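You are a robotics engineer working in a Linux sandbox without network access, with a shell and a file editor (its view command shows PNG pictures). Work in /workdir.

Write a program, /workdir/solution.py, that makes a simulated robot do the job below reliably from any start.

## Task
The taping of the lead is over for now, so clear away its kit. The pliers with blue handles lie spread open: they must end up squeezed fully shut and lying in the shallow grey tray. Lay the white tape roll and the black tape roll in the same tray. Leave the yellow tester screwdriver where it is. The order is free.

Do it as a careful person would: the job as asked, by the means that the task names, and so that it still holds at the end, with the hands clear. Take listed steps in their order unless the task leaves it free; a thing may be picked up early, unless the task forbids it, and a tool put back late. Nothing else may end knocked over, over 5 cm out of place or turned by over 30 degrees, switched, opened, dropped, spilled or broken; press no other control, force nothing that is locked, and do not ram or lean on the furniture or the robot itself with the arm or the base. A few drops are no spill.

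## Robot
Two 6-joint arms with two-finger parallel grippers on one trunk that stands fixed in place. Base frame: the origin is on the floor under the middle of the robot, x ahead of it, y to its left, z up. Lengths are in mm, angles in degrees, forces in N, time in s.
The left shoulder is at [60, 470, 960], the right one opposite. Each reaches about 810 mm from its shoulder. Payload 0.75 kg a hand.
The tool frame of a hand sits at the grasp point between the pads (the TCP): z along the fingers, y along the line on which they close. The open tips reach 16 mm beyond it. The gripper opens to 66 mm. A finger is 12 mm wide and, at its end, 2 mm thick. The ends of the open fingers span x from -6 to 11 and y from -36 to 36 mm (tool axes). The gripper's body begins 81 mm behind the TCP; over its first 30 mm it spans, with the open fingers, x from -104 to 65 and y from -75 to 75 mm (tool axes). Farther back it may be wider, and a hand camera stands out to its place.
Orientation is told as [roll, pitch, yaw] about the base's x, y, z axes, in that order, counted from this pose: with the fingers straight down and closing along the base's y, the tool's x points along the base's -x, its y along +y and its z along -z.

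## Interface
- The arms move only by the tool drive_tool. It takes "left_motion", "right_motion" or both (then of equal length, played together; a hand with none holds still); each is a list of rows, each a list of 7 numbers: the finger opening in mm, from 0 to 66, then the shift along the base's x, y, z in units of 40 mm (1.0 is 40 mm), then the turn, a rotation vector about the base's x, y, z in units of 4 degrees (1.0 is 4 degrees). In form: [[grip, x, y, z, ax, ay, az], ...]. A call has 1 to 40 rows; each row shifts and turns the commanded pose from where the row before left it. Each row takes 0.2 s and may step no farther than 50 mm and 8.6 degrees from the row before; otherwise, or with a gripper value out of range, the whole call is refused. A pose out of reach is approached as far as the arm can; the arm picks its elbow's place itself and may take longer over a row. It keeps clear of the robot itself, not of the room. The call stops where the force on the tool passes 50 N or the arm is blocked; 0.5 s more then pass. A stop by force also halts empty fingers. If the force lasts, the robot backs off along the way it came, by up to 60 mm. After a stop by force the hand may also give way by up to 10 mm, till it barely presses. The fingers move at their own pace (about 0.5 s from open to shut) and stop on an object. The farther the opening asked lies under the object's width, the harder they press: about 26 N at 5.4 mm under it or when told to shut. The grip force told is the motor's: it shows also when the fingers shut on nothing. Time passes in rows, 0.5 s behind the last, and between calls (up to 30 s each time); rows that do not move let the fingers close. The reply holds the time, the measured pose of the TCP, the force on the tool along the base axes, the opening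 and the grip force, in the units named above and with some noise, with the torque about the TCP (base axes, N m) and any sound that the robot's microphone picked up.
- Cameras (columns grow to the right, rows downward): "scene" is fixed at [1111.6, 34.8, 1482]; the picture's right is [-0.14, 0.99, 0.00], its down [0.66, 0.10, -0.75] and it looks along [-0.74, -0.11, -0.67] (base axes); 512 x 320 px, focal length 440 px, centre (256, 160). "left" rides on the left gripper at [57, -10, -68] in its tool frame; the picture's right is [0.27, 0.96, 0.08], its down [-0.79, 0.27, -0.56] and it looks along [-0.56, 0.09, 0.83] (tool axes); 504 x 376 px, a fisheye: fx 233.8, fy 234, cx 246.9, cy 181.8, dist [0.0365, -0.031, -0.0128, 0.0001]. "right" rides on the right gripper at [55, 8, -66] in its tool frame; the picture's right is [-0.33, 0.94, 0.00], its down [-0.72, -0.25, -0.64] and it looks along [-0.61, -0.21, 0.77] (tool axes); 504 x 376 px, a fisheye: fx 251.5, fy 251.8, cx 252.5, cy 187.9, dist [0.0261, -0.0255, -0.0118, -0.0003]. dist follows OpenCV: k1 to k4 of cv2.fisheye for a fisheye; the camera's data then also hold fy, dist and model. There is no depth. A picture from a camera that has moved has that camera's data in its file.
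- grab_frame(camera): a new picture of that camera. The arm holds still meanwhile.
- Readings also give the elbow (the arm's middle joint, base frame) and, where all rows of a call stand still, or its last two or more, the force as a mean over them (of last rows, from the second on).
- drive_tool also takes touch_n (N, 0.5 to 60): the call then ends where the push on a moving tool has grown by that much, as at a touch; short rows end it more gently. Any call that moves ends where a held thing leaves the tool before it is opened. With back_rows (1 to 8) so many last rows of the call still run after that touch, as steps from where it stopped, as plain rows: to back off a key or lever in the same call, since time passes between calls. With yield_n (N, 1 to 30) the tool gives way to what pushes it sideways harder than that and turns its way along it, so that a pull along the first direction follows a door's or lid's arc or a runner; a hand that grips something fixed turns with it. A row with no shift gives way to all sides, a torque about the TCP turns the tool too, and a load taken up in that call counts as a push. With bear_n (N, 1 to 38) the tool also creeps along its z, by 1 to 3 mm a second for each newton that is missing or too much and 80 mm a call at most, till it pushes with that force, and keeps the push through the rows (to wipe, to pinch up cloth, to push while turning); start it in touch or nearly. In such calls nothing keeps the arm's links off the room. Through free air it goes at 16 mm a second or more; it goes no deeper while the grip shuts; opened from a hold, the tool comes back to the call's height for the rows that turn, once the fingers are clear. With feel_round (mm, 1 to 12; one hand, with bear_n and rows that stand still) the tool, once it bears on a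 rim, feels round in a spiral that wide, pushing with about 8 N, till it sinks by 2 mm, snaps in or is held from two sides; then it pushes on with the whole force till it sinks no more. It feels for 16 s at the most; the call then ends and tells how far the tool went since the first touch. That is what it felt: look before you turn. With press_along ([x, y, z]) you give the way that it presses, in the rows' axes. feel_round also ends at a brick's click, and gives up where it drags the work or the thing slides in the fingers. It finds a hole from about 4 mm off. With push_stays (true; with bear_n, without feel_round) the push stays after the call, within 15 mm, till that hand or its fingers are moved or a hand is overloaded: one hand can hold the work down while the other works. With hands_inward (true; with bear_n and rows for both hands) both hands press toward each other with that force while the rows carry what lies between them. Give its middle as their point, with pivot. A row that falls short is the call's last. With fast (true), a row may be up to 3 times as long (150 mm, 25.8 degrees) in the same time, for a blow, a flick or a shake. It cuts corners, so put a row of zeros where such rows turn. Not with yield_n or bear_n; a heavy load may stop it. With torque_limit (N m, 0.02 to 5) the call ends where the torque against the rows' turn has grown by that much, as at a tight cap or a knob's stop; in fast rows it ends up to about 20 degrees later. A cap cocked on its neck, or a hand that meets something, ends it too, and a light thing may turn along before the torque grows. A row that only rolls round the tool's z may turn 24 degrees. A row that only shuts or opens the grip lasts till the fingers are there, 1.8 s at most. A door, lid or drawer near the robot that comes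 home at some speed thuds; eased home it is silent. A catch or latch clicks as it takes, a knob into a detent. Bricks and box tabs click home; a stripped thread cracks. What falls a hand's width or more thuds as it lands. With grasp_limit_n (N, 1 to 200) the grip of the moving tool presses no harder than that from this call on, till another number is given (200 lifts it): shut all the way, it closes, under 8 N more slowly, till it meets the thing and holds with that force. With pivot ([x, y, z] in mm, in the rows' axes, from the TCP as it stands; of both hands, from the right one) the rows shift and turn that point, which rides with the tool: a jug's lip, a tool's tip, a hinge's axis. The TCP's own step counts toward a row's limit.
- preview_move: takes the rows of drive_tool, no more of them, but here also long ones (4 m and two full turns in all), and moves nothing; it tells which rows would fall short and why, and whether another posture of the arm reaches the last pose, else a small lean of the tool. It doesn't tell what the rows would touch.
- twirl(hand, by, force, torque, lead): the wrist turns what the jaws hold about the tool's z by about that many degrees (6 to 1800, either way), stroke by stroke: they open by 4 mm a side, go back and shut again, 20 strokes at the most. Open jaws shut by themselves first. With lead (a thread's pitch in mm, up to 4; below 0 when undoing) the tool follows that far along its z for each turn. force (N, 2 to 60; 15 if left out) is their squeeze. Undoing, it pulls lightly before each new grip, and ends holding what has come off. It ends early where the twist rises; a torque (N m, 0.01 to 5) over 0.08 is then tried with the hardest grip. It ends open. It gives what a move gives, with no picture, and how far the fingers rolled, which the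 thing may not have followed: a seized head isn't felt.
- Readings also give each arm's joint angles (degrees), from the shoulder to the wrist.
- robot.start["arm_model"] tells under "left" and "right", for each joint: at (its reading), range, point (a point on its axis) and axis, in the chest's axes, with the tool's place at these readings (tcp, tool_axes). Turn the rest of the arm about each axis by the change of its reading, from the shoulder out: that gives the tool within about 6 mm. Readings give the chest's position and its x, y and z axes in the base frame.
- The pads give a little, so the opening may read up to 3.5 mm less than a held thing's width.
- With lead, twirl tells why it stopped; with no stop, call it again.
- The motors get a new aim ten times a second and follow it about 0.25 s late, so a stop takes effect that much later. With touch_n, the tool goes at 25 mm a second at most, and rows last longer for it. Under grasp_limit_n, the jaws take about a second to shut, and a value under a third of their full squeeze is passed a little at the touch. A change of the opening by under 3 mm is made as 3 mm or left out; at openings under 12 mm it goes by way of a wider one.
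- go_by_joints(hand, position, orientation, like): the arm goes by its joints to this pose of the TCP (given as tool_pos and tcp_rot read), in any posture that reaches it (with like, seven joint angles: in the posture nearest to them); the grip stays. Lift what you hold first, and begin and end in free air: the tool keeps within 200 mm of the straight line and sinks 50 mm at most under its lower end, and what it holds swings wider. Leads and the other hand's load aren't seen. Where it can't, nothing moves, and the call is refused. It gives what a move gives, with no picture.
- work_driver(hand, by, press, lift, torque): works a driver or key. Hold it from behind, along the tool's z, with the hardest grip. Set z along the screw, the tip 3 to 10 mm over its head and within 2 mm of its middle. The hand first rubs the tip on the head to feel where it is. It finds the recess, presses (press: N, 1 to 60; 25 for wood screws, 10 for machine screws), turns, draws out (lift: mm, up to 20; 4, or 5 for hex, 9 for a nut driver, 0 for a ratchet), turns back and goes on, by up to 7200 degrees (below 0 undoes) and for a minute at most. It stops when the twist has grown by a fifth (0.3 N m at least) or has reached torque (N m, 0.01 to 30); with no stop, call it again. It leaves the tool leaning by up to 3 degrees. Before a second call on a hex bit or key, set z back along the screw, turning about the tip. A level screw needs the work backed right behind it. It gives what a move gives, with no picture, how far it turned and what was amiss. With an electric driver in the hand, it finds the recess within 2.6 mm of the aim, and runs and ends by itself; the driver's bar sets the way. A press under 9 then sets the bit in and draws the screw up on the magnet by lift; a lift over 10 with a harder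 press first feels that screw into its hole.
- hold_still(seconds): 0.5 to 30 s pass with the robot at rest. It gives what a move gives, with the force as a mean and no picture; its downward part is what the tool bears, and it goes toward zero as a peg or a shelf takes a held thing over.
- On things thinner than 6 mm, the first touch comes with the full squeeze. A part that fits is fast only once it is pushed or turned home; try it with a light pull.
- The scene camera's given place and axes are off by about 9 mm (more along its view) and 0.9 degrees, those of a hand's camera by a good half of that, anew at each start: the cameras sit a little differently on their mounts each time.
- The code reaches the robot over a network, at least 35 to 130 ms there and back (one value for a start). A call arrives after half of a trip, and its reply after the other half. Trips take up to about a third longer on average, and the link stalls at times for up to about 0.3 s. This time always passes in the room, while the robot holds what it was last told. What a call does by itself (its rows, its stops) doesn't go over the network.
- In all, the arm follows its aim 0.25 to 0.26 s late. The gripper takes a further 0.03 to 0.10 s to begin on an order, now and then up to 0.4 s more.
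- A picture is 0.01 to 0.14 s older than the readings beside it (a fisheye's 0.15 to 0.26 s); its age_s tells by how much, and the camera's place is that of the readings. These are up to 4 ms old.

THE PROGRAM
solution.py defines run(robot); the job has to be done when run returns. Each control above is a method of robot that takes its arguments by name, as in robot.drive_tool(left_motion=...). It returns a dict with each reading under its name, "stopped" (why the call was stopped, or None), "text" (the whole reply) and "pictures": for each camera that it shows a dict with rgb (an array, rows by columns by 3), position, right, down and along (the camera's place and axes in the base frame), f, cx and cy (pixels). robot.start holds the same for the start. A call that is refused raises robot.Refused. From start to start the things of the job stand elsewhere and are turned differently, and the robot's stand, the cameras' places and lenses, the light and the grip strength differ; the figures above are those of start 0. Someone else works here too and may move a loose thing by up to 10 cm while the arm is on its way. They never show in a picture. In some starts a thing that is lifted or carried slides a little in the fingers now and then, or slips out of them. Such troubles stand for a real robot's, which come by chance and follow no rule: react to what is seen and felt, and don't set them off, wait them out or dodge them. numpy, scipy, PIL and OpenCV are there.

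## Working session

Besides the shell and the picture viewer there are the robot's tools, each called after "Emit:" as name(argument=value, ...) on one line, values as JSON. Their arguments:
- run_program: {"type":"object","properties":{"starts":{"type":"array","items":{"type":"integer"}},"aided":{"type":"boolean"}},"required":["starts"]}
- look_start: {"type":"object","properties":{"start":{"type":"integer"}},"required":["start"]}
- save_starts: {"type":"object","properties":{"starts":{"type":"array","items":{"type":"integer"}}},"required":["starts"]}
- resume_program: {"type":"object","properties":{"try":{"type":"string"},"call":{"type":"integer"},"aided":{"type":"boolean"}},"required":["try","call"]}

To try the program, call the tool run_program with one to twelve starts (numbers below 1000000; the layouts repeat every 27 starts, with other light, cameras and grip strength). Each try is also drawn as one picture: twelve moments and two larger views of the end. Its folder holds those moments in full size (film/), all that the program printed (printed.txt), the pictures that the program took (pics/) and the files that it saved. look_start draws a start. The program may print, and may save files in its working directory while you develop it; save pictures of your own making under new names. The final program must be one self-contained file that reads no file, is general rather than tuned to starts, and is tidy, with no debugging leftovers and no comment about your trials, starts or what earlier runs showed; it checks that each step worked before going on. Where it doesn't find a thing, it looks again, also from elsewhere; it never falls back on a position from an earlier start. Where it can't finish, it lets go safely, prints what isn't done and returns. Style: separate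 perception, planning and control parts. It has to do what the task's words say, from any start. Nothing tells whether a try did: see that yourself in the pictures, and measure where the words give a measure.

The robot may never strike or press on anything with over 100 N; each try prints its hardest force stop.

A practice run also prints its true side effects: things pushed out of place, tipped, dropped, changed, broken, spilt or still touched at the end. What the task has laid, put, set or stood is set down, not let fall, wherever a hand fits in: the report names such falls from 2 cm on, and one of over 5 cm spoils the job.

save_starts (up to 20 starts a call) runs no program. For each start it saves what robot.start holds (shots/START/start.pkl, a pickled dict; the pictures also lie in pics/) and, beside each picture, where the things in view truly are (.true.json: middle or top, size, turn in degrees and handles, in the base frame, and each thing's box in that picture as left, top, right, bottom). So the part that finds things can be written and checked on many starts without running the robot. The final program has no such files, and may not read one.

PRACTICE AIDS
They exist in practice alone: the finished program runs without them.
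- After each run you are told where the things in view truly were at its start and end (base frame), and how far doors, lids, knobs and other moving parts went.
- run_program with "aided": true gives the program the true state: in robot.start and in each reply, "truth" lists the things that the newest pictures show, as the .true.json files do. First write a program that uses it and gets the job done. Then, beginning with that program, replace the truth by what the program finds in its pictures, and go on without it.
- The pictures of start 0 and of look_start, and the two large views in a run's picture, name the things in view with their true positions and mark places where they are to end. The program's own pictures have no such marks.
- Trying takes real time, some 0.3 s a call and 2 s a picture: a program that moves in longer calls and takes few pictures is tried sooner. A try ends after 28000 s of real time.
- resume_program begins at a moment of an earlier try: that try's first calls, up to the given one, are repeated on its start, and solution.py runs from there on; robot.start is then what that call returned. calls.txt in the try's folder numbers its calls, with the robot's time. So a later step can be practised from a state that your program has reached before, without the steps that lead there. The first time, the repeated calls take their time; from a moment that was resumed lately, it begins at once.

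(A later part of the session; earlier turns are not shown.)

```bash
cd /workdir && ls -la . src dev runs && wc -l src/*.py && cat src/a_head.py src/b_view.py src/c_bench.py
```

```text
.:
total 92
drwxr-xr-x   9 agent agent  4096 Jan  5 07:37 .
drwxr-xr-x  22 root  root   4096 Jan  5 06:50 ..
drwxr-xr-x   2 agent agent  4096 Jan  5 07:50 dev
drwxr-xr-x   2 agent agent  4096 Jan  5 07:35 out
drwxr-xr-x   2 agent agent  4096 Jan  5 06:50 pics
drwxr-xr-x   9 agent agent  4096 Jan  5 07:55 runs
drwxr-xr-x 102 agent agent  4096 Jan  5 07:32 shots
-rw-r--r--   1 agent agent 56134 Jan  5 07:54 solution.py
drwxr-xr-x   2 agent agent  4096 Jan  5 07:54 src
drwxr-xr-x   3 agent agent  4096 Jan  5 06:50 start0

dev:
total 104
drwxr-xr-x 2 agent agent  4096 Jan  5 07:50 .
drwxr-xr-x 9 agent agent  4096 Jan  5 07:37 ..
-rwxr-xr-x 1 agent agent    54 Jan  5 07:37 build.sh
-rw-r--r-- 1 agent agent  2300 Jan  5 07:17 common.py
-rw-r--r-- 1 agent agent  1100 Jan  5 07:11 kin.py
-rw-r--r-- 1 agent agent  1535 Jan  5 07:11 probe_lib.py
-rw-r--r-- 1 agent agent 53717 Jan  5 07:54 sol.py
-rw-r--r-- 1 agent agent  1136 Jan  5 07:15 t1.py
-rw-r--r-- 1 agent agent  2364 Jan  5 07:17 t2.py
-rw-r--r-- 1 agent agent  2214 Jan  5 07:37 t3.py
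-rw-r--r-- 1 agent agent  1968 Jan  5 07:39 t4.py
-rw-r--r-- 1 agent agent  1258 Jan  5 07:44 t5.py
-rw-r--r-- 1 agent agent  1704 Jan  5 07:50 t6.py

runs:
total 36
drwxr-xr-x 9 agent agent 4096 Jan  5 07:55 .
drwxr-xr-x 9 agent agent 4096 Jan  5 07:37 ..
drwxr-xr-x 4 agent agent 4096 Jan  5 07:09 003_start0
drwxr-xr-x 4 agent agent 4096 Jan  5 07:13 004_start1
drwxr-xr-x 4 agent agent 4096 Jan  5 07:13 004_start2
drwxr-xr-x 4 agent agent 4096 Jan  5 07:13 004_start4
drwxr-xr-x 4 agent agent 4096 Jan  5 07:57 008_start1
drwxr-xr-x 4 agent agent 4096 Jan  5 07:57 008_start3
drwxr-xr-x 4 agent agent 4096 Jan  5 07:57 008_start6

src:
total 72
drwxr-xr-x 2 agent agent  4096 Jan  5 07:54 .
drwxr-xr-x 9 agent agent  4096 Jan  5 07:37 ..
-rw-r--r-- 1 agent agent  1923 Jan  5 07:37 a_head.py
-rw-r--r-- 1 agent agent  8493 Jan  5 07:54 b_view.py
-rw-r--r-- 1 agent agent  6585 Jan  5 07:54 c_bench.py
-rw-r--r-- 1 agent agent 15114 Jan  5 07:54 d_things.py
-rw-r--r-- 1 agent agent 14013 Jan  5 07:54 e_plan.py
-rw-r--r-- 1 agent agent  7589 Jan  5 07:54 f_control.py
   66 src/a_head.py
  179 src/b_view.py
  130 src/c_bench.py
  300 src/d_things.py
  271 src/e_plan.py
  147 src/f_control.py
 1093 total
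"""Clear away the taping kit: squeeze the pliers shut, lay them and both tape rolls in the tray.

The file has four parts: perception (pictures to things), planning (things to hand poses),
control (hand poses to robot calls) and the job that ties them together.
Lengths are in mm, angles in degrees, forces in N, all in the base frame unless told otherwise.
"""
from dataclasses import dataclass, replace
from itertools import combinations, product

import cv2
import numpy as np
from scipy import ndimage
from scipy.optimize import least_squares
from scipy.spatial import cKDTree
from scipy.spatial.transform import Rotation

HANDS = ("left", "right")
UP = np.array([0.0, 0.0, 1.0])
FINGERS_DOWN = np.diag([-1.0, 1.0, -1.0])
FULL_OPENING = 66.0
TIP_REACH = 16.0


def turn(axis, angle):
    """Rotation matrix (or a stack of them) about the axis 'x', 'y' or 'z'."""
    angle = np.radians(angle)
    i = "xyz".index(axis)
    j, k = (i + 1) % 3, (i + 2) % 3
    matrix = np.zeros(np.shape(angle) + (3, 3))
    matrix[..., i, i] = 1.0
    matrix[..., j, j] = matrix[..., k, k] = np.cos(angle)
    matrix[..., k, j] = np.sin(angle)
    matrix[..., j, k] = -np.sin(angle)
    return matrix


def from_rotvec(vector):
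    return Rotation.from_rotvec(vector, degrees=True).as_matrix()


def to_rotvec(matrix):
    return Rotation.from_matrix(matrix).as_rotvec(degrees=True)


def wrap(angle, period=360.0):
    return (angle + period / 2) % period - period / 2


def length(vector):
    return np.linalg.norm(vector, axis=-1)


def bearing(vector):
    return np.degrees(np.arctan2(vector[..., 1], vector[..., 0]))


def heading(angle):
    """Level unit vector (x, y) at this bearing."""
    return np.stack([np.cos(np.radians(angle)), np.sin(np.radians(angle))], axis=-1)


def at_height(xy, z):
    xy = np.asarray(xy, float)[..., :2]
    return np.concatenate([xy, np.broadcast_to(z, xy.shape[:-1])[..., None]], axis=-1)


# ======================================================================================
# Perception
# ======================================================================================

LENS_LIMIT = 1.02   # radians off its axis to which a fisheye's picture is usable


class View:
    """A picture, the camera that took it, and a mask of the pixels that the robot leaves clear."""

    def __init__(self, picture):
        self.position = np.array(picture["position"], float)
        self.axes = np.array([picture[name] for name in ("right", "down", "along")], float)
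        self.focal = np.array([picture["f"], picture.get("fy", picture["f"])], float)
        self.centre = np.array([picture["cx"], picture["cy"]], float)
        self.dist = picture["dist"] if picture.get("model") == "fisheye" else None
        rgb = cv2.GaussianBlur(np.asarray(picture["rgb"], np.float32), (0, 0), 0.6)
        self.light = np.log(rgb.mean(axis=2) + 10.0)
        self.blue = (rgb[..., 2] - rgb[..., :2].max(axis=2)) / (rgb[..., 2] + 15.0)
        self.clear = np.ones(self.light.shape, np.float32)
        if self.dist is not None:
            rows, columns = np.indices(self.light.shape)
            off_axis = length((np.stack([columns, rows], axis=-1) - self.centre) / self.focal)
            self.clear[off_axis > LENS_LIMIT] = 0.0

    def project(self, points):
        local = (points - self.position) @ self.axes.T
        if self.dist is None:
            gain = 1.0 / np.maximum(local[..., 2], 1.0)
        else:
            aside = length(local[..., :2]) + 1e-9
            angle = np.arctan2(aside, local[..., 2])
            square = np.minimum(angle, 1.2) ** 2
            gain = angle * np.polyval([*self.dist[::-1], 1.0], square) / aside
        return local[..., :2] * gain[..., None] * self.focal + self.centre

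    def pixel_size(self, point):
        """Width that one pixel covers at this point."""
        return length(point - self.position) / self.focal[0]

    def sees(self, points):
        return sample(self.clear, self.project(points)) > 0.99

    def hide_hull(self, points):
        pixels = np.clip(self.project(points), -2000, 2000).astype(np.int32)
        cv2.fillConvexPoly(self.clear, cv2.convexHull(pixels), 0.0)

    def hide_balls(self, centres, radius):
        for centre in centres:
            depth = (centre - self.position) @ self.axes[2]
            if depth > radius:
                pixel = np.clip(self.project(centre), -5000, 5000).astype(int)
                cv2.circle(self.clear, pixel.tolist(), int(radius * self.focal[0] / depth), 0.0, -1)


def sample(image, pixels):
    """The image's values at sub-pixel places; 0 outside it."""
    places = np.reshape(pixels, (-1, 2))[:, ::-1].T
    return ndimage.map_coordinates(image, places, order=1).reshape(np.shape(pixels)[:-1])


def level_grid(middle, reach, step, z):
    """A square of points on a level plane; columns run along x and rows along y."""
    ticks = np.arange(-reach, reach + step / 2, step)
    return at_height(np.stack(np.meshgrid(middle[0] + ticks, middle[1] + ticks), axis=-1), z)


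def strokes(start, end, count):
    """Short pieces of an edge, as pairs of points. Its dark side lies to the left of its way."""
    shares = (np.arange(count)[:, None] + np.array([0.5, 0.6])) / count
    return np.asarray(start) + shares[..., None] * (np.asarray(end) - np.asarray(start))


def seek_edges(view, pieces, search):
    """For each piece: the image normal, the nearby dark-to-light edge, its strength, if in sight."""
    pixels = view.project(pieces)
    way = pixels[:, 1] - pixels[:, 0]
    normal = np.stack([-way[:, 1], way[:, 0]], axis=-1) / (length(way)[:, None] + 1e-9)
    offsets = np.arange(-search - 1.5, search + 1.6, 0.5)
    line = pixels[:, :1] + offsets[:, None] * normal[:, None]
    light, clear = sample(view.light, line), sample(view.clear, line) > 0.99
    rise = (light[:, 6:] + light[:, 4:-2] - light[:, 2:-4] - light[:, :-6]) / 2
    rise *= clear[:, 6:] & clear[:, :-6]
    offsets = offsets[3:-3]
    best = np.argmax(rise * (1.0 - 0.5 * (offsets / search) ** 2), axis=1)
    edge = pixels[:, 0] + offsets[best, None] * normal
    return normal, edge, rise[np.arange(len(best)), best], clear[:, clear.shape[1] // 2]


def fit_outline(views, outline, start, spread, searches):
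    """Fit the values of outline(values, view) to the edges in the views, seeking so many mm wide.

    Returns the values, the share of the outline in sight and how much of that lies on an edge.
    """
    start = np.asarray(start, float)
    values = start
    for search in searches:
        targets = []
        for view in views:
            pieces = outline(values, view)
            pixels = np.clip(round(search / view.pixel_size(pieces.mean(axis=(0, 1)))), 2, 40)
            normal, edge, strength, _ = seek_edges(view, pieces, pixels)
            targets.append((view, normal, edge, np.clip((strength - 0.05) / 0.2, 0, 1), max(0.7, pixels / 4)))

        def misfit(trial):
            parts = [(trial - start) / spread]
            for view, normal, edge, weight, slack in targets:
                miss = np.sum((view.project(outline(trial, view)[:, 0]) - edge) * normal, axis=1)
                parts.append(weight * slack * np.arctan(miss / slack))
            return np.concatenate(parts)

        values = least_squares(misfit, values, x_scale=spread, max_nfev=12).x
    found = [seek_edges(view, outline(values, view), 1.5)[2:] for view in views]
    strength, in_sight = (np.array(part) for part in zip(*found))
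    return values, in_sight.any(axis=0).mean(), np.sum(in_sight & (strength > 0.12)) / max(in_sight.sum(), 1)


# ---- The hand's own fingers -----------------------------------------------------------

# A finger's outline as its camera sees it: tool x, distance outward from the pad, tool z.
FINGER_OUTLINE = np.array([[14.5, 16.7, -16.0], [8.0, 3.1, 16.2], [7.7, 0.0, 16.0],
                           [-1.0, 0.0, 15.7], [-12.5, 3.2, -16.0]])
# A finger's cross sections: tool z, half width along x, thickness.
FINGER_SECTIONS = np.array([[16.0, 6.0, 3.0], [8.0, 7.5, 7.0], [0.0, 9.0, 10.5], [-8.0, 11.0, 14.0],
                            [-18.0, 13.5, 19.0], [-30.0, 16.0, 28.0], [-42.0, 19.0, 42.0],
                            [-70.0, 22.0, 42.0]])
PAD_MIDDLE = 2.5    # tool x of the pads' middle line


def finger_corners(opening, side, margin=0.0):
    """Points on the four long edges of one finger, in the tool frame."""
    return np.array([[PAD_MIDDLE + along * (half + margin), side * (opening / 2 + out), z + margin]
                     for z, half, thickness in FINGER_SECTIONS
                     for along in (-1, 1) for out in (-margin, thickness + margin)])


def finger_strokes(opening):
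    pieces = []
    for side in (-1, 1):
        corners = (FINGER_OUTLINE + [0.0, opening / 2, 0.0]) * [1, side, 1]
        for first, count in ((0, 14), (2, 6), (3, 12)):
            pieces.append(strokes(*corners[first:first + 2][::side], count))
    return np.concatenate(pieces)


class HandView(View):
    """A hand camera's picture; seat and seat_axes tell how that camera sits in the tool frame."""

    def __init__(self, picture, seat, seat_axes, opening):
        super().__init__(picture)
        self.seat, self.seat_axes, self.opening = seat, seat_axes, opening
        self.rotation = self.read_rotation = self.axes.T @ seat_axes
        self.tcp = self.position - self.rotation @ seat
        self.features = None

    def set_pose(self, mount, skew, shift=0.0):
        """Correct the camera's seat on the tool by mount and the tool's orientation by skew."""
        self.rotation = from_rotvec(skew) @ self.read_rotation
        self.position = self.tcp + shift + self.rotation @ (self.seat + mount)
        self.axes = self.seat_axes @ self.rotation.T

    def hide_fingers(self):
        for side in (-1, 1):
            self.hide_hull(self.tcp + finger_corners(self.opening, side, 1.5) @ self.rotation.T)


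def measure_mount(view):
    """How far a hand camera sits from its told place, by its view of the fingers; with a score."""
    pieces = finger_strokes(view.opening)

    def outline(mount, _):
        return view.tcp + (pieces - mount) @ view.rotation.T

    fits = [fit_outline([view], outline, [x, y, 0.0], np.full(3, 6.0), (5.5, 3.5, 1.7, 1.0))
            for x, y in product((0, -7, 7, -14, 14), (0, -7, 7))]
    mount, _, score = max(fits, key=lambda fit: fit[2])
    return mount, score


# ---- The bench, known by its speckles -------------------------------------------------

def top_view(view, channel, grid):
    """A channel as it looks on the grid, and where that is in sight; the rest is filled smoothly."""
    pixels = view.project(grid)
    values, seen = sample(channel, pixels), sample(view.clear, pixels) > 0.99
    usual = np.median(values[seen]) if seen.any() else 0.0
    fill = (blurred(values * seen, 12) + 1e-4 * usual) / (blurred(seen, 12) + 1e-4)
    return np.where(seen, values, fill), seen


def blurred(image, sigma):
    return cv2.GaussianBlur(image.astype(np.float32), (0, 0), sigma)


def speckles(view, bench):
    """Marks on the bench: their places, their rays in the camera's axes, and their descriptors."""
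    height = view.position[2] - bench
    step = height / 230
    grid = level_grid(view.position + 0.8 * height * view.axes[2], 1.2 * height, step, bench)
    light, seen = top_view(view, view.light, grid)
    grain = np.clip(128 + 800 * (blurred(light, 0.8) - blurred(light, 6)), 0, 255).astype(np.uint8)
    sift = cv2.SIFT_create(2500, contrastThreshold=0.01)
    found = sift.detect(grain, cv2.erode(seen.astype(np.uint8), np.ones((13, 13))))
    upright = [cv2.KeyPoint(*mark.pt, mark.size, 0, mark.response, mark.octave)
               for mark in {mark.pt: mark for mark in found}.values()]
    if len(upright) < 20:
        return None
    marks, descriptors = sift.compute(grain, upright)
    places = at_height(grid[0, 0, :2] + step * np.array([mark.pt for mark in marks]), bench)
    return places, (places - view.position) @ view.axes.T, descriptors


def shared_speckles(first, second):
    """The rays of the marks that two views have in common; None if they are too few."""
    if first.features is None or second.features is None:
        return None
    (places_a, rays_a, looks_a), (places_b, rays_b, looks_b) = first.features, second.features
    matches = [(best.queryIdx, best.trainIdx) for best, rival in cv2.BFMatcher().knnMatch(looks_a, looks_b, 2)
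               if best.distance < 0.8 * rival.distance
               and length(places_a[best.queryIdx] - places_b[best.trainIdx]) < 70]
    if len(matches) < 20:
        return None
    a, b = np.array(matches).T
    tolerance = 1.2 * max(view.pixel_size(places_a[a].mean(axis=0)) for view in (first, second))
    _, agree = cv2.findHomography(places_a[a, :2], places_b[b, :2], cv2.RANSAC, tolerance)
    kept = np.flatnonzero(agree)
    if len(kept) < 20:
        return None
    kept = kept[::1 + len(kept) // 80]
    return rays_a[a[kept]], rays_b[b[kept]]


class HandEye:
    """What one hand's pictures tell of its camera's mount, its true orientation and the bench."""

    def __init__(self, picture, tcp, rotation, bench):
        first = View(picture)
        self.seat, self.seat_axes = (first.position - tcp) @ rotation, first.axes @ rotation
        self.mount, self.mount_score = np.zeros(3), 0.0
        self.skew = np.zeros(3)
        self.bench = bench
        self.knows_bench = False
        self.views = []

    def take_in(self, picture, opening):
        """Refine the calibration with a new picture; returns its view, with the pose corrected."""
        view = HandView(picture, self.seat, self.seat_axes, opening)
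        if self.mount_score < 0.9 and view.opening > FULL_OPENING - 2:
            mount, score = measure_mount(view)
            if score > max(self.mount_score, 0.7):
                self.mount, self.mount_score = mount, score
        view.set_pose(self.mount, self.skew)
        view.hide_fingers()
        view.features = speckles(view, self.bench)
        self.views = [old for old in self.views if 20 < length(old.position - view.position) < 300][-3:]
        self.views.append(view)
        links = [(i, j, shared_speckles(self.views[i], self.views[j]))
                 for i, j in combinations(range(len(self.views)), 2)]
        links = [link for link in links if link[2] is not None]
        if any(j == len(self.views) - 1 for _, j, _ in links):
            self._adjust(links)
        return view

    def _adjust(self, links):
        """Turn the views and lift the bench till the shared marks fall together."""
        views = self.views
        bench_spread, skew_spread = (3.0, 1.0) if self.knows_bench else (100.0, 3.0)
        drifts = np.array([[0.15 + 0.002 * length(a.tcp - b.tcp)
                            + 0.01 * length(to_rotvec(a.read_rotation @ b.read_rotation.T))]
                           for a, b in zip(views, views[1:])])

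        def on_bench(view, rays, bench):
            rays = rays @ view.axes
            return view.position + rays * (bench - view.position[2]) / rays[:, 2:]

        def misfit(values):
            bench, poses = values[0], values[1:].reshape(-1, 2, 3)
            for view, (skew, shift) in zip(views, poses):
                view.set_pose(self.mount, skew, shift)
            parts = [[(bench - self.bench) / bench_spread], poses[:, 1] / 0.7,
                     (poses[-1, 0] - self.skew) / skew_spread, np.diff(poses[:, 0], axis=0) / drifts]
            for i, j, (rays_i, rays_j) in links:
                a, b = on_bench(views[i], rays_i, bench), on_bench(views[j], rays_j, bench)
                parts.append((a - b)[:, :2] / np.hypot(views[i].pixel_size(a), views[j].pixel_size(b))[:, None])
            return np.concatenate([np.ravel(part) for part in parts])

        start = np.r_[self.bench, np.tile(np.r_[self.skew, 0.0, 0.0, 0.0], len(views))]
        values = least_squares(misfit, start, max_nfev=30).x
        believable = abs(values[0] - self.bench) < (15 if self.knows_bench else 160) and length(values[-6:-3]) < 15
        if believable:
            self.bench, self.skew, self.knows_bench = values[0], values[-6:-3], True
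        misfit(values if believable else start)


def bare_bench(views, grid):
    """Where on the grid two views show the same speckles, and where two views could have."""
    bare, compared = np.zeros((2,) + grid.shape[:2], bool)
    grains = []
    for view in views:
        light, seen = top_view(view, view.light, grid)
        steep = view.position[2] - grid[..., 2] > 0.5 * length(view.position - grid)
        grains.append((blurred(light, 0.7) - blurred(light, 2.5), ndimage.binary_erosion(seen, iterations=2) & steep))
    for (a, seen_a), (b, seen_b) in combinations(grains, 2):
        power = np.sqrt(blurred(a * a, 3) * blurred(b * b, 3))
        compared |= seen_a & seen_b
        bare |= seen_a & seen_b & (blurred(a * b, 3) > 0.55 * power) & (power < 0.07 ** 2)
    return bare, compared
```

```bash
cd /workdir && cat src/d_things.py
```

```text
# ---- The things. Each model has a usual size, and a scale that is measured. -----------

@dataclass(frozen=True)
class Tray:
    middle: np.ndarray          # of its underside
    yaw: float                  # bearing of its long sides
    size: np.ndarray            # outer length and width
    score: float = 0.0
    in_sight: float = 0.0

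    USUAL_SIZE = np.array([243.0, 203.0])
    WALL = 3.0

    @property
    def height(self):
        return 0.05 * self.size.sum()

    @property
    def floor(self):
        return self.middle[2] + self.WALL

    def corners(self, inset=0.0, height=0.0):
        signs = np.array([[1, -1], [1, 1], [-1, 1], [-1, -1]])
        return self.middle + at_height(signs * (self.size / 2 - inset), height) @ turn("z", self.yaw).T

    def room(self, points):
        """How far points lie within the walls; negative for those outside."""
        local = (points - self.middle) @ turn("z", self.yaw)
        return np.min(self.size / 2 - self.WALL - np.abs(local[..., :2]), axis=-1)

    def outline(self, eye):
        """Both edges of the four dark bands that the walls make for a camera at eye."""
        outer = [self.corners(0.0, 0.0), self.corners(0.0, self.height)]
        inner = [self.corners(self.WALL, self.WALL), self.corners(self.WALL, self.height)]
        outside, inside = [], []
        for side in range(4):
            ends = [side, (side + 1) % 4]
            faces_eye = int(heading(self.yaw + 90 * side) @ (eye - outer[0][side])[:2] > 0)
            outside.append(strokes(*outer[1 - faces_eye][ends], 24))
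            inside.append(strokes(*inner[faces_eye][ends[::-1]], 16)[3:-3])
        return np.concatenate(outside + inside)


@dataclass(frozen=True)
class Roll:
    name: str
    middle: np.ndarray          # of its underside
    radius: float
    yaw: float = 0.0            # free to choose
    glow: float = 0.0           # how much lighter it looks against its ground than against the bench
    score: float = 0.0

    USUAL_RADIUS = 24.5
    TRAY_GLOW = 0.5
    # Radii of the hole and of the core as shares of the roll's; then the log brightness, against the
    # bench, of the ground in the hole, and of the tape's face, the core's face, the inner and outer wall.
    LOOKS = {"white roll": (0.69, 0.72, -0.35, (0.35, -0.3, -1.1, 0.0)),
             "black roll": (0.76, 0.82, -0.2, (-1.0, -0.1, -0.75, -1.2))}

    @property
    def height(self):
        return 0.71 * self.radius

    def discs(self):
        """The footprint as discs: their centres and radii."""
        return self.middle[None], np.array([self.radius])

    def render(self, eye, points, blur):
        """The log brightness that a camera at eye sees in the direction of each point."""
        hole, core, ground, shades = self.LOOKS[self.name]
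        tape_face, core_face, inner, outer = np.add(shades, self.glow)
        rays = (points - eye) / (points[..., 2:] - eye[2])
        top, foot = ((eye + rays * (self.middle[2] + height - eye[2]) - self.middle)[..., :2]
                     for height in (self.height, 0.0))
        way = foot - top
        share = np.clip(-np.sum(top * way, axis=-1) / (np.sum(way * way, axis=-1) + 1e-9), 0, 1)

        def within(offsets, part):
            return 0.5 + 0.5 * np.tanh((part * self.radius - length(offsets)) / blur)

        shade = outer * within(top + share[..., None] * way, 1.0)
        shade += (tape_face - shade) * within(top, 1.0)
        shade += (core_face - shade) * within(top, core)
        return shade + (inner + (ground - inner) * within(foot, hole) - shade) * within(top, hole)


def ball_chain(knots, count):
    """Evenly spaced balls (x, y, radius) through the given ones."""
    knots = np.array(knots, float)
    run = np.r_[0.0, np.cumsum(length(np.diff(knots[:, :2], axis=0)))]
    return np.stack([np.interp(np.linspace(0, run[-1], count), run, knot) for knot in knots.T], axis=1)


@dataclass(frozen=True)
class Pliers:
    middle: np.ndarray          # under the place where the handles are gripped
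    yaw: float                  # bearing from the jaws to the handles
    scale: float
    spread: float               # angle by which they stand open
    score: float = 0.0

    name = "pliers"
    # The shut pliers as balls: distance behind the pivot, distance off the middle line, radius.
    HANDLE = np.vstack([ball_chain([[36, 9.6, 5.7], [42, 9.6, 6.0], [52, 11.6, 5.9], [64, 15.8, 7.0],
                                    [80, 19.7, 6.9], [100, 23.4, 7.2], [125, 23.0, 6.7], [151.3, 21.9, 5.7]], 30),
                        ball_chain([[37.4, 10.9, 7.7], [33.9, 19.1, 3.8]], 4)])
    HEAD = ball_chain([[-43, 0, 6], [-20, 0, 13], [0, 0, 14], [25, 0, 12]], 7)
    GRIP = 40.0
    USUAL_HEIGHT = 15.0

    @property
    def height(self):
        return self.USUAL_HEIGHT * self.scale

    def balls(self, with_head=False):
        """Centres and radii of the balls that make up the blue handles, or the whole pliers."""
        half = self.HANDLE @ turn("z", self.spread / 2).T
        balls = np.vstack([half, half * [1, -1, 1]] + ([self.HEAD] if with_head else []))
        local = at_height((balls[:, :2] - [self.GRIP, 0.0]) * self.scale, self.height / 2)
        return self.middle + local @ turn("z", self.yaw).T, balls[:, 2] * self.scale

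    def discs(self):
        """The footprint as discs: their centres and radii."""
        return self.balls(with_head=True)

    def render(self, eye, points, blur):
        """1 where a camera at eye sees a handle in the direction of a point, else 0."""
        return render_balls(*self.balls(), eye, points, blur)


def render_balls(centres, radii, eye, points, blur):
    rays = (points - eye) / length(points - eye)[..., None]
    offsets = centres - eye
    misses = np.sqrt(np.maximum(np.sum(offsets ** 2, axis=1) - (rays @ offsets.T) ** 2, 0.0))
    return 0.5 + 0.5 * np.tanh(np.max(radii - misses, axis=-1) / blur)


def peaks(scores, count, apart, least):
    """Indices of the highest local maxima of a map."""
    found = np.argwhere((scores == ndimage.maximum_filter(scores, apart)) & (scores > least))
    return [tuple(index) for index in sorted(found, key=lambda index: -scores[tuple(index)])[:count]]


def match_template(image, template):
    """Correlation of a square template centred on each cell of the image."""
    pad = len(template) // 2
    padded = np.pad(image, pad, mode="edge").astype(np.float32)
    return cv2.matchTemplate(padded, template.astype(np.float32), cv2.TM_CCOEFF_NORMED)


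def fit_rendering(render, seen, start, spread):
    """Fit the values of render(values) to what is seen; returns them and the correlation."""
    def standard(values):
        values = values - values.mean()
        return values / (length(values) + 1e-6)

    start, goal = np.asarray(start, float), standard(seen)
    steps = least_squares(lambda trial: np.r_[standard(render(start + trial * spread)) - goal, 0.02 * trial],
                          np.zeros(len(start)), max_nfev=20, ftol=1e-4).x
    values = start + steps * spread
    return values, float(standard(render(values)) @ goal)


def fit_tray(views, tray, resize=False, slack=25.0):
    """The tray near where it is thought to be."""
    def model(values):
        return Tray(at_height(values[:2], tray.middle[2]), values[2], values[3:])

    values, in_sight, score = fit_outline(
        views, lambda values, view: model(values).outline(view.position), [*tray.middle[:2], tray.yaw, *tray.size],
        np.array([0.6 * slack, 0.6 * slack, 0.3 * slack] + [15 if resize else 0.01] * 2), np.geomspace(slack, 2.0, 5))
    return replace(model(values), score=score, in_sight=in_sight)


def find_tray(view, near, reach, size=None):
    """Search the level of near for a dark rectangle with walls; None if there is none."""
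    step = 4.0
    grid = level_grid(near, reach + 170, step, near[2] + 11)
    light, seen = top_view(view, view.light, grid)
    slopes = [ndimage.gaussian_filter(light, 1.0, order) * ndimage.binary_erosion(seen, iterations=2)
              for order in ((0, 1), (1, 0))]
    usual = Tray.USUAL_SIZE if size is None else size
    guesses = []
    for yaw in range(0, 180, 4):
        spin = cv2.getRotationMatrix2D(((len(grid) - 1) / 2,) * 2, yaw, 1.0)
        total, halves = 0.0, []
        for axis in (0, 1):
            across, along = (np.tensordot(heading(yaw + 90 * k), slopes, 1) for k in (axis, axis + 1))
            edges = np.sign(across) * np.clip(np.abs(across) - 2 * np.abs(along), 0, 0.08) / 0.08
            edges = cv2.warpAffine(edges.astype(np.float32), spin, edges.shape)
            edges = ndimage.uniform_filter1d(edges, int(0.8 * usual[1 - axis] / step), axis=axis)
            tried = np.arange(int(0.42 * usual[axis] / step), int(0.64 * usual[axis] / step))
            pairs = np.array([np.roll(edges, -half, 1 - axis) - np.roll(edges, half, 1 - axis)
                              for half in tried])
            total = total + pairs.max(axis=0)
            halves.append(tried[pairs.argmax(axis=0)])
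        for row, column in peaks(total, 2, 15, 1.0):
            cell = cv2.invertAffineTransform(spin) @ [column, row, 1.0]
            seen_size = 2 * step * np.array([half[row, column] for half in halves]) - 10.0
            guesses.append(Tray(at_height(grid[0, 0, :2] + step * cell, near[2]), yaw,
                                seen_size if size is None else size, total[row, column]))
    guesses.sort(key=lambda guess: -guess.score)
    fits = [fit_tray([view], guess, resize=size is None) for guess in guesses[:8]]
    fits = [fit for fit in fits if fit.score > 0.6 and fit.in_sight > 0.4
            and np.all(np.abs(fit.size / Tray.USUAL_SIZE - 1) < 0.25)]
    return max(fits, key=lambda fit: fit.score * fit.in_sight ** 0.5, default=None)


def fit_roll(view, roll, resize=True):
    """The roll near where it is thought to be; its score is 0 if too little of it is in sight."""
    def model(values):
        return replace(roll, middle=at_height(values[:2], roll.middle[2]), radius=values[2], glow=values[3])

    values, score = [*roll.middle[:2], roll.radius, roll.glow], 0.0
    for blur in np.maximum([2.5, 0.7], view.pixel_size(roll.middle)):
        middle = model(values).middle + UP * roll.height / 2
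        grid = level_grid(middle, 1.6 * values[2], 1.0, middle[2])
        points = grid[length(grid - middle) < 1.6 * values[2]]
        in_sight = view.sees(points)
        if in_sight.mean() < 0.5:
            return replace(roll, score=0.0)
        points = points[in_sight]
        values, score = fit_rendering(lambda trial: model(trial).render(view.position, points, blur),
                                      sample(view.light, view.project(points)), values,
                                      np.array([5.0, 5.0, 1.5 if resize else 0.01, 0.04]))
    return replace(model(values), score=score)


def find_rolls(view, name, near, reach, glow=0.0):
    """All that looks like the named roll on the level of near, the best first."""
    step, half = 2.0, 19
    usual = Roll(name, near, Roll.USUAL_RADIUS, glow=glow)
    grid = level_grid(near, reach + half * step, step, near[2] + usual.height / 2)
    light, seen = top_view(view, view.light, grid)
    scores = np.zeros(light.shape)
    tile = int(np.clip(0.2 * (view.position[2] - near[2]) / step, 10, 60))
    for row, column in product(range(half, len(grid) - half, tile), repeat=2):
        rows, columns = (slice(first, min(first + tile, len(grid) - half)) for first in (row, column))
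        if seen[rows, columns].any():
            middle = grid[rows, columns].mean(axis=(0, 1))
            template = replace(usual, middle=at_height(middle, near[2])).render(
                view.position, level_grid(middle, half * step, step, middle[2]),
                max(2.5, view.pixel_size(middle)))
            patch = light[rows.start - half:rows.stop + half, columns.start - half:columns.stop + half]
            scores[rows, columns] = match_template(patch, template)[half:-half, half:-half]
    variance = ndimage.uniform_filter(light ** 2, 25) - ndimage.uniform_filter(light, 25) ** 2
    fits = [fit_roll(view, replace(usual, middle=at_height(grid[cell], near[2])))
            for cell in peaks(scores * (variance > 0.008), 8, 13, 0.3)]
    fits = [fit for fit in fits if fit.score > 0.5 and abs(fit.radius / Roll.USUAL_RADIUS - 1) < 0.25]
    return sorted(fits, key=lambda fit: -fit.score)


def blueness(view, points):
    """From 0 for the ground's colour to 1 for the handles', at points around the pliers."""
    blue = sample(view.blue, view.project(points))
    full = max(np.percentile(blue, 92), 0.3)
    none = max(np.percentile(blue, 25), 0.0)
    return np.clip((blue - none) / max(full - none, 0.15), 0.15, 0.85)


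def fit_pliers(view, pliers, resize=True):
    """The pliers near where they are thought to be; the score is 0 if too little is in sight."""
    def model(values):
        return Pliers(at_height(values[:2], pliers.middle[2]), *values[2:])

    values, score = [*pliers.middle[:2], pliers.yaw, pliers.scale, pliers.spread], 0.0
    for blur, step in zip(np.maximum([4.0, 0.8], view.pixel_size(pliers.middle)), (3.0, 1.5)):
        centres, _ = model(values).balls()
        grid = level_grid(centres.mean(axis=0), 130, step, centres[0, 2])
        points = grid[(cKDTree(centres).query(grid)[0] < 13 + 3 * blur) & view.sees(grid)]
        if view.sees(centres).mean() < 0.3:
            return replace(pliers, score=0.0)
        values, score = fit_rendering(lambda trial: model(trial).render(view.position, points, blur),
                                      blueness(view, points), values,
                                      np.array([8.0, 8.0, 6.0, 0.05 if resize else 1e-4, 8.0]))
    return replace(model(values), score=score)


def find_pliers(view, near, reach):
    """Search the level of near for two blue handles, open or shut; None if there are none."""
    step = 3.0
    grid = level_grid(near, reach + 130, step, near[2] + Pliers.USUAL_HEIGHT / 2)
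    blue, _ = top_view(view, view.blue, grid)
    blue = np.clip(blue, 0.1, 0.55)
    blue = ndimage.gaussian_filter(blue - ndimage.grey_opening(blue, 15), 1.2)
    enough = ndimage.maximum_filter(blue, 31) > 0.1
    guesses = []
    for yaw, spread in product(range(0, 360, 10), (0.0, 12.0, 25.0)):
        usual = Pliers(at_height(-50 * heading(yaw), 0.0), yaw, 1.0, spread)
        template = usual.render(1e4 * UP, level_grid((0, 0), 96, step, 0.0), 5.0)
        scores = match_template(blue, template) * enough
        cell = np.unravel_index(scores.argmax(), scores.shape)
        guesses.append(replace(usual, middle=at_height(grid[cell] + usual.middle, near[2]), score=scores[cell]))
    guesses.sort(key=lambda guess: -guess.score)
    turned = [guess for guess in guesses if abs(wrap(guess.yaw - guesses[0].yaw)) > 90]
    fits = [fit_pliers(view, guess) for guess in guesses[:3] + turned[:1] if guess.score > 0.25]
    fits = [fit for fit in fits if fit.score > 0.7 and abs(fit.scale - 1) < 0.25 and -5 < fit.spread < 40]
    return max(fits, key=lambda fit: fit.score, default=None)
```

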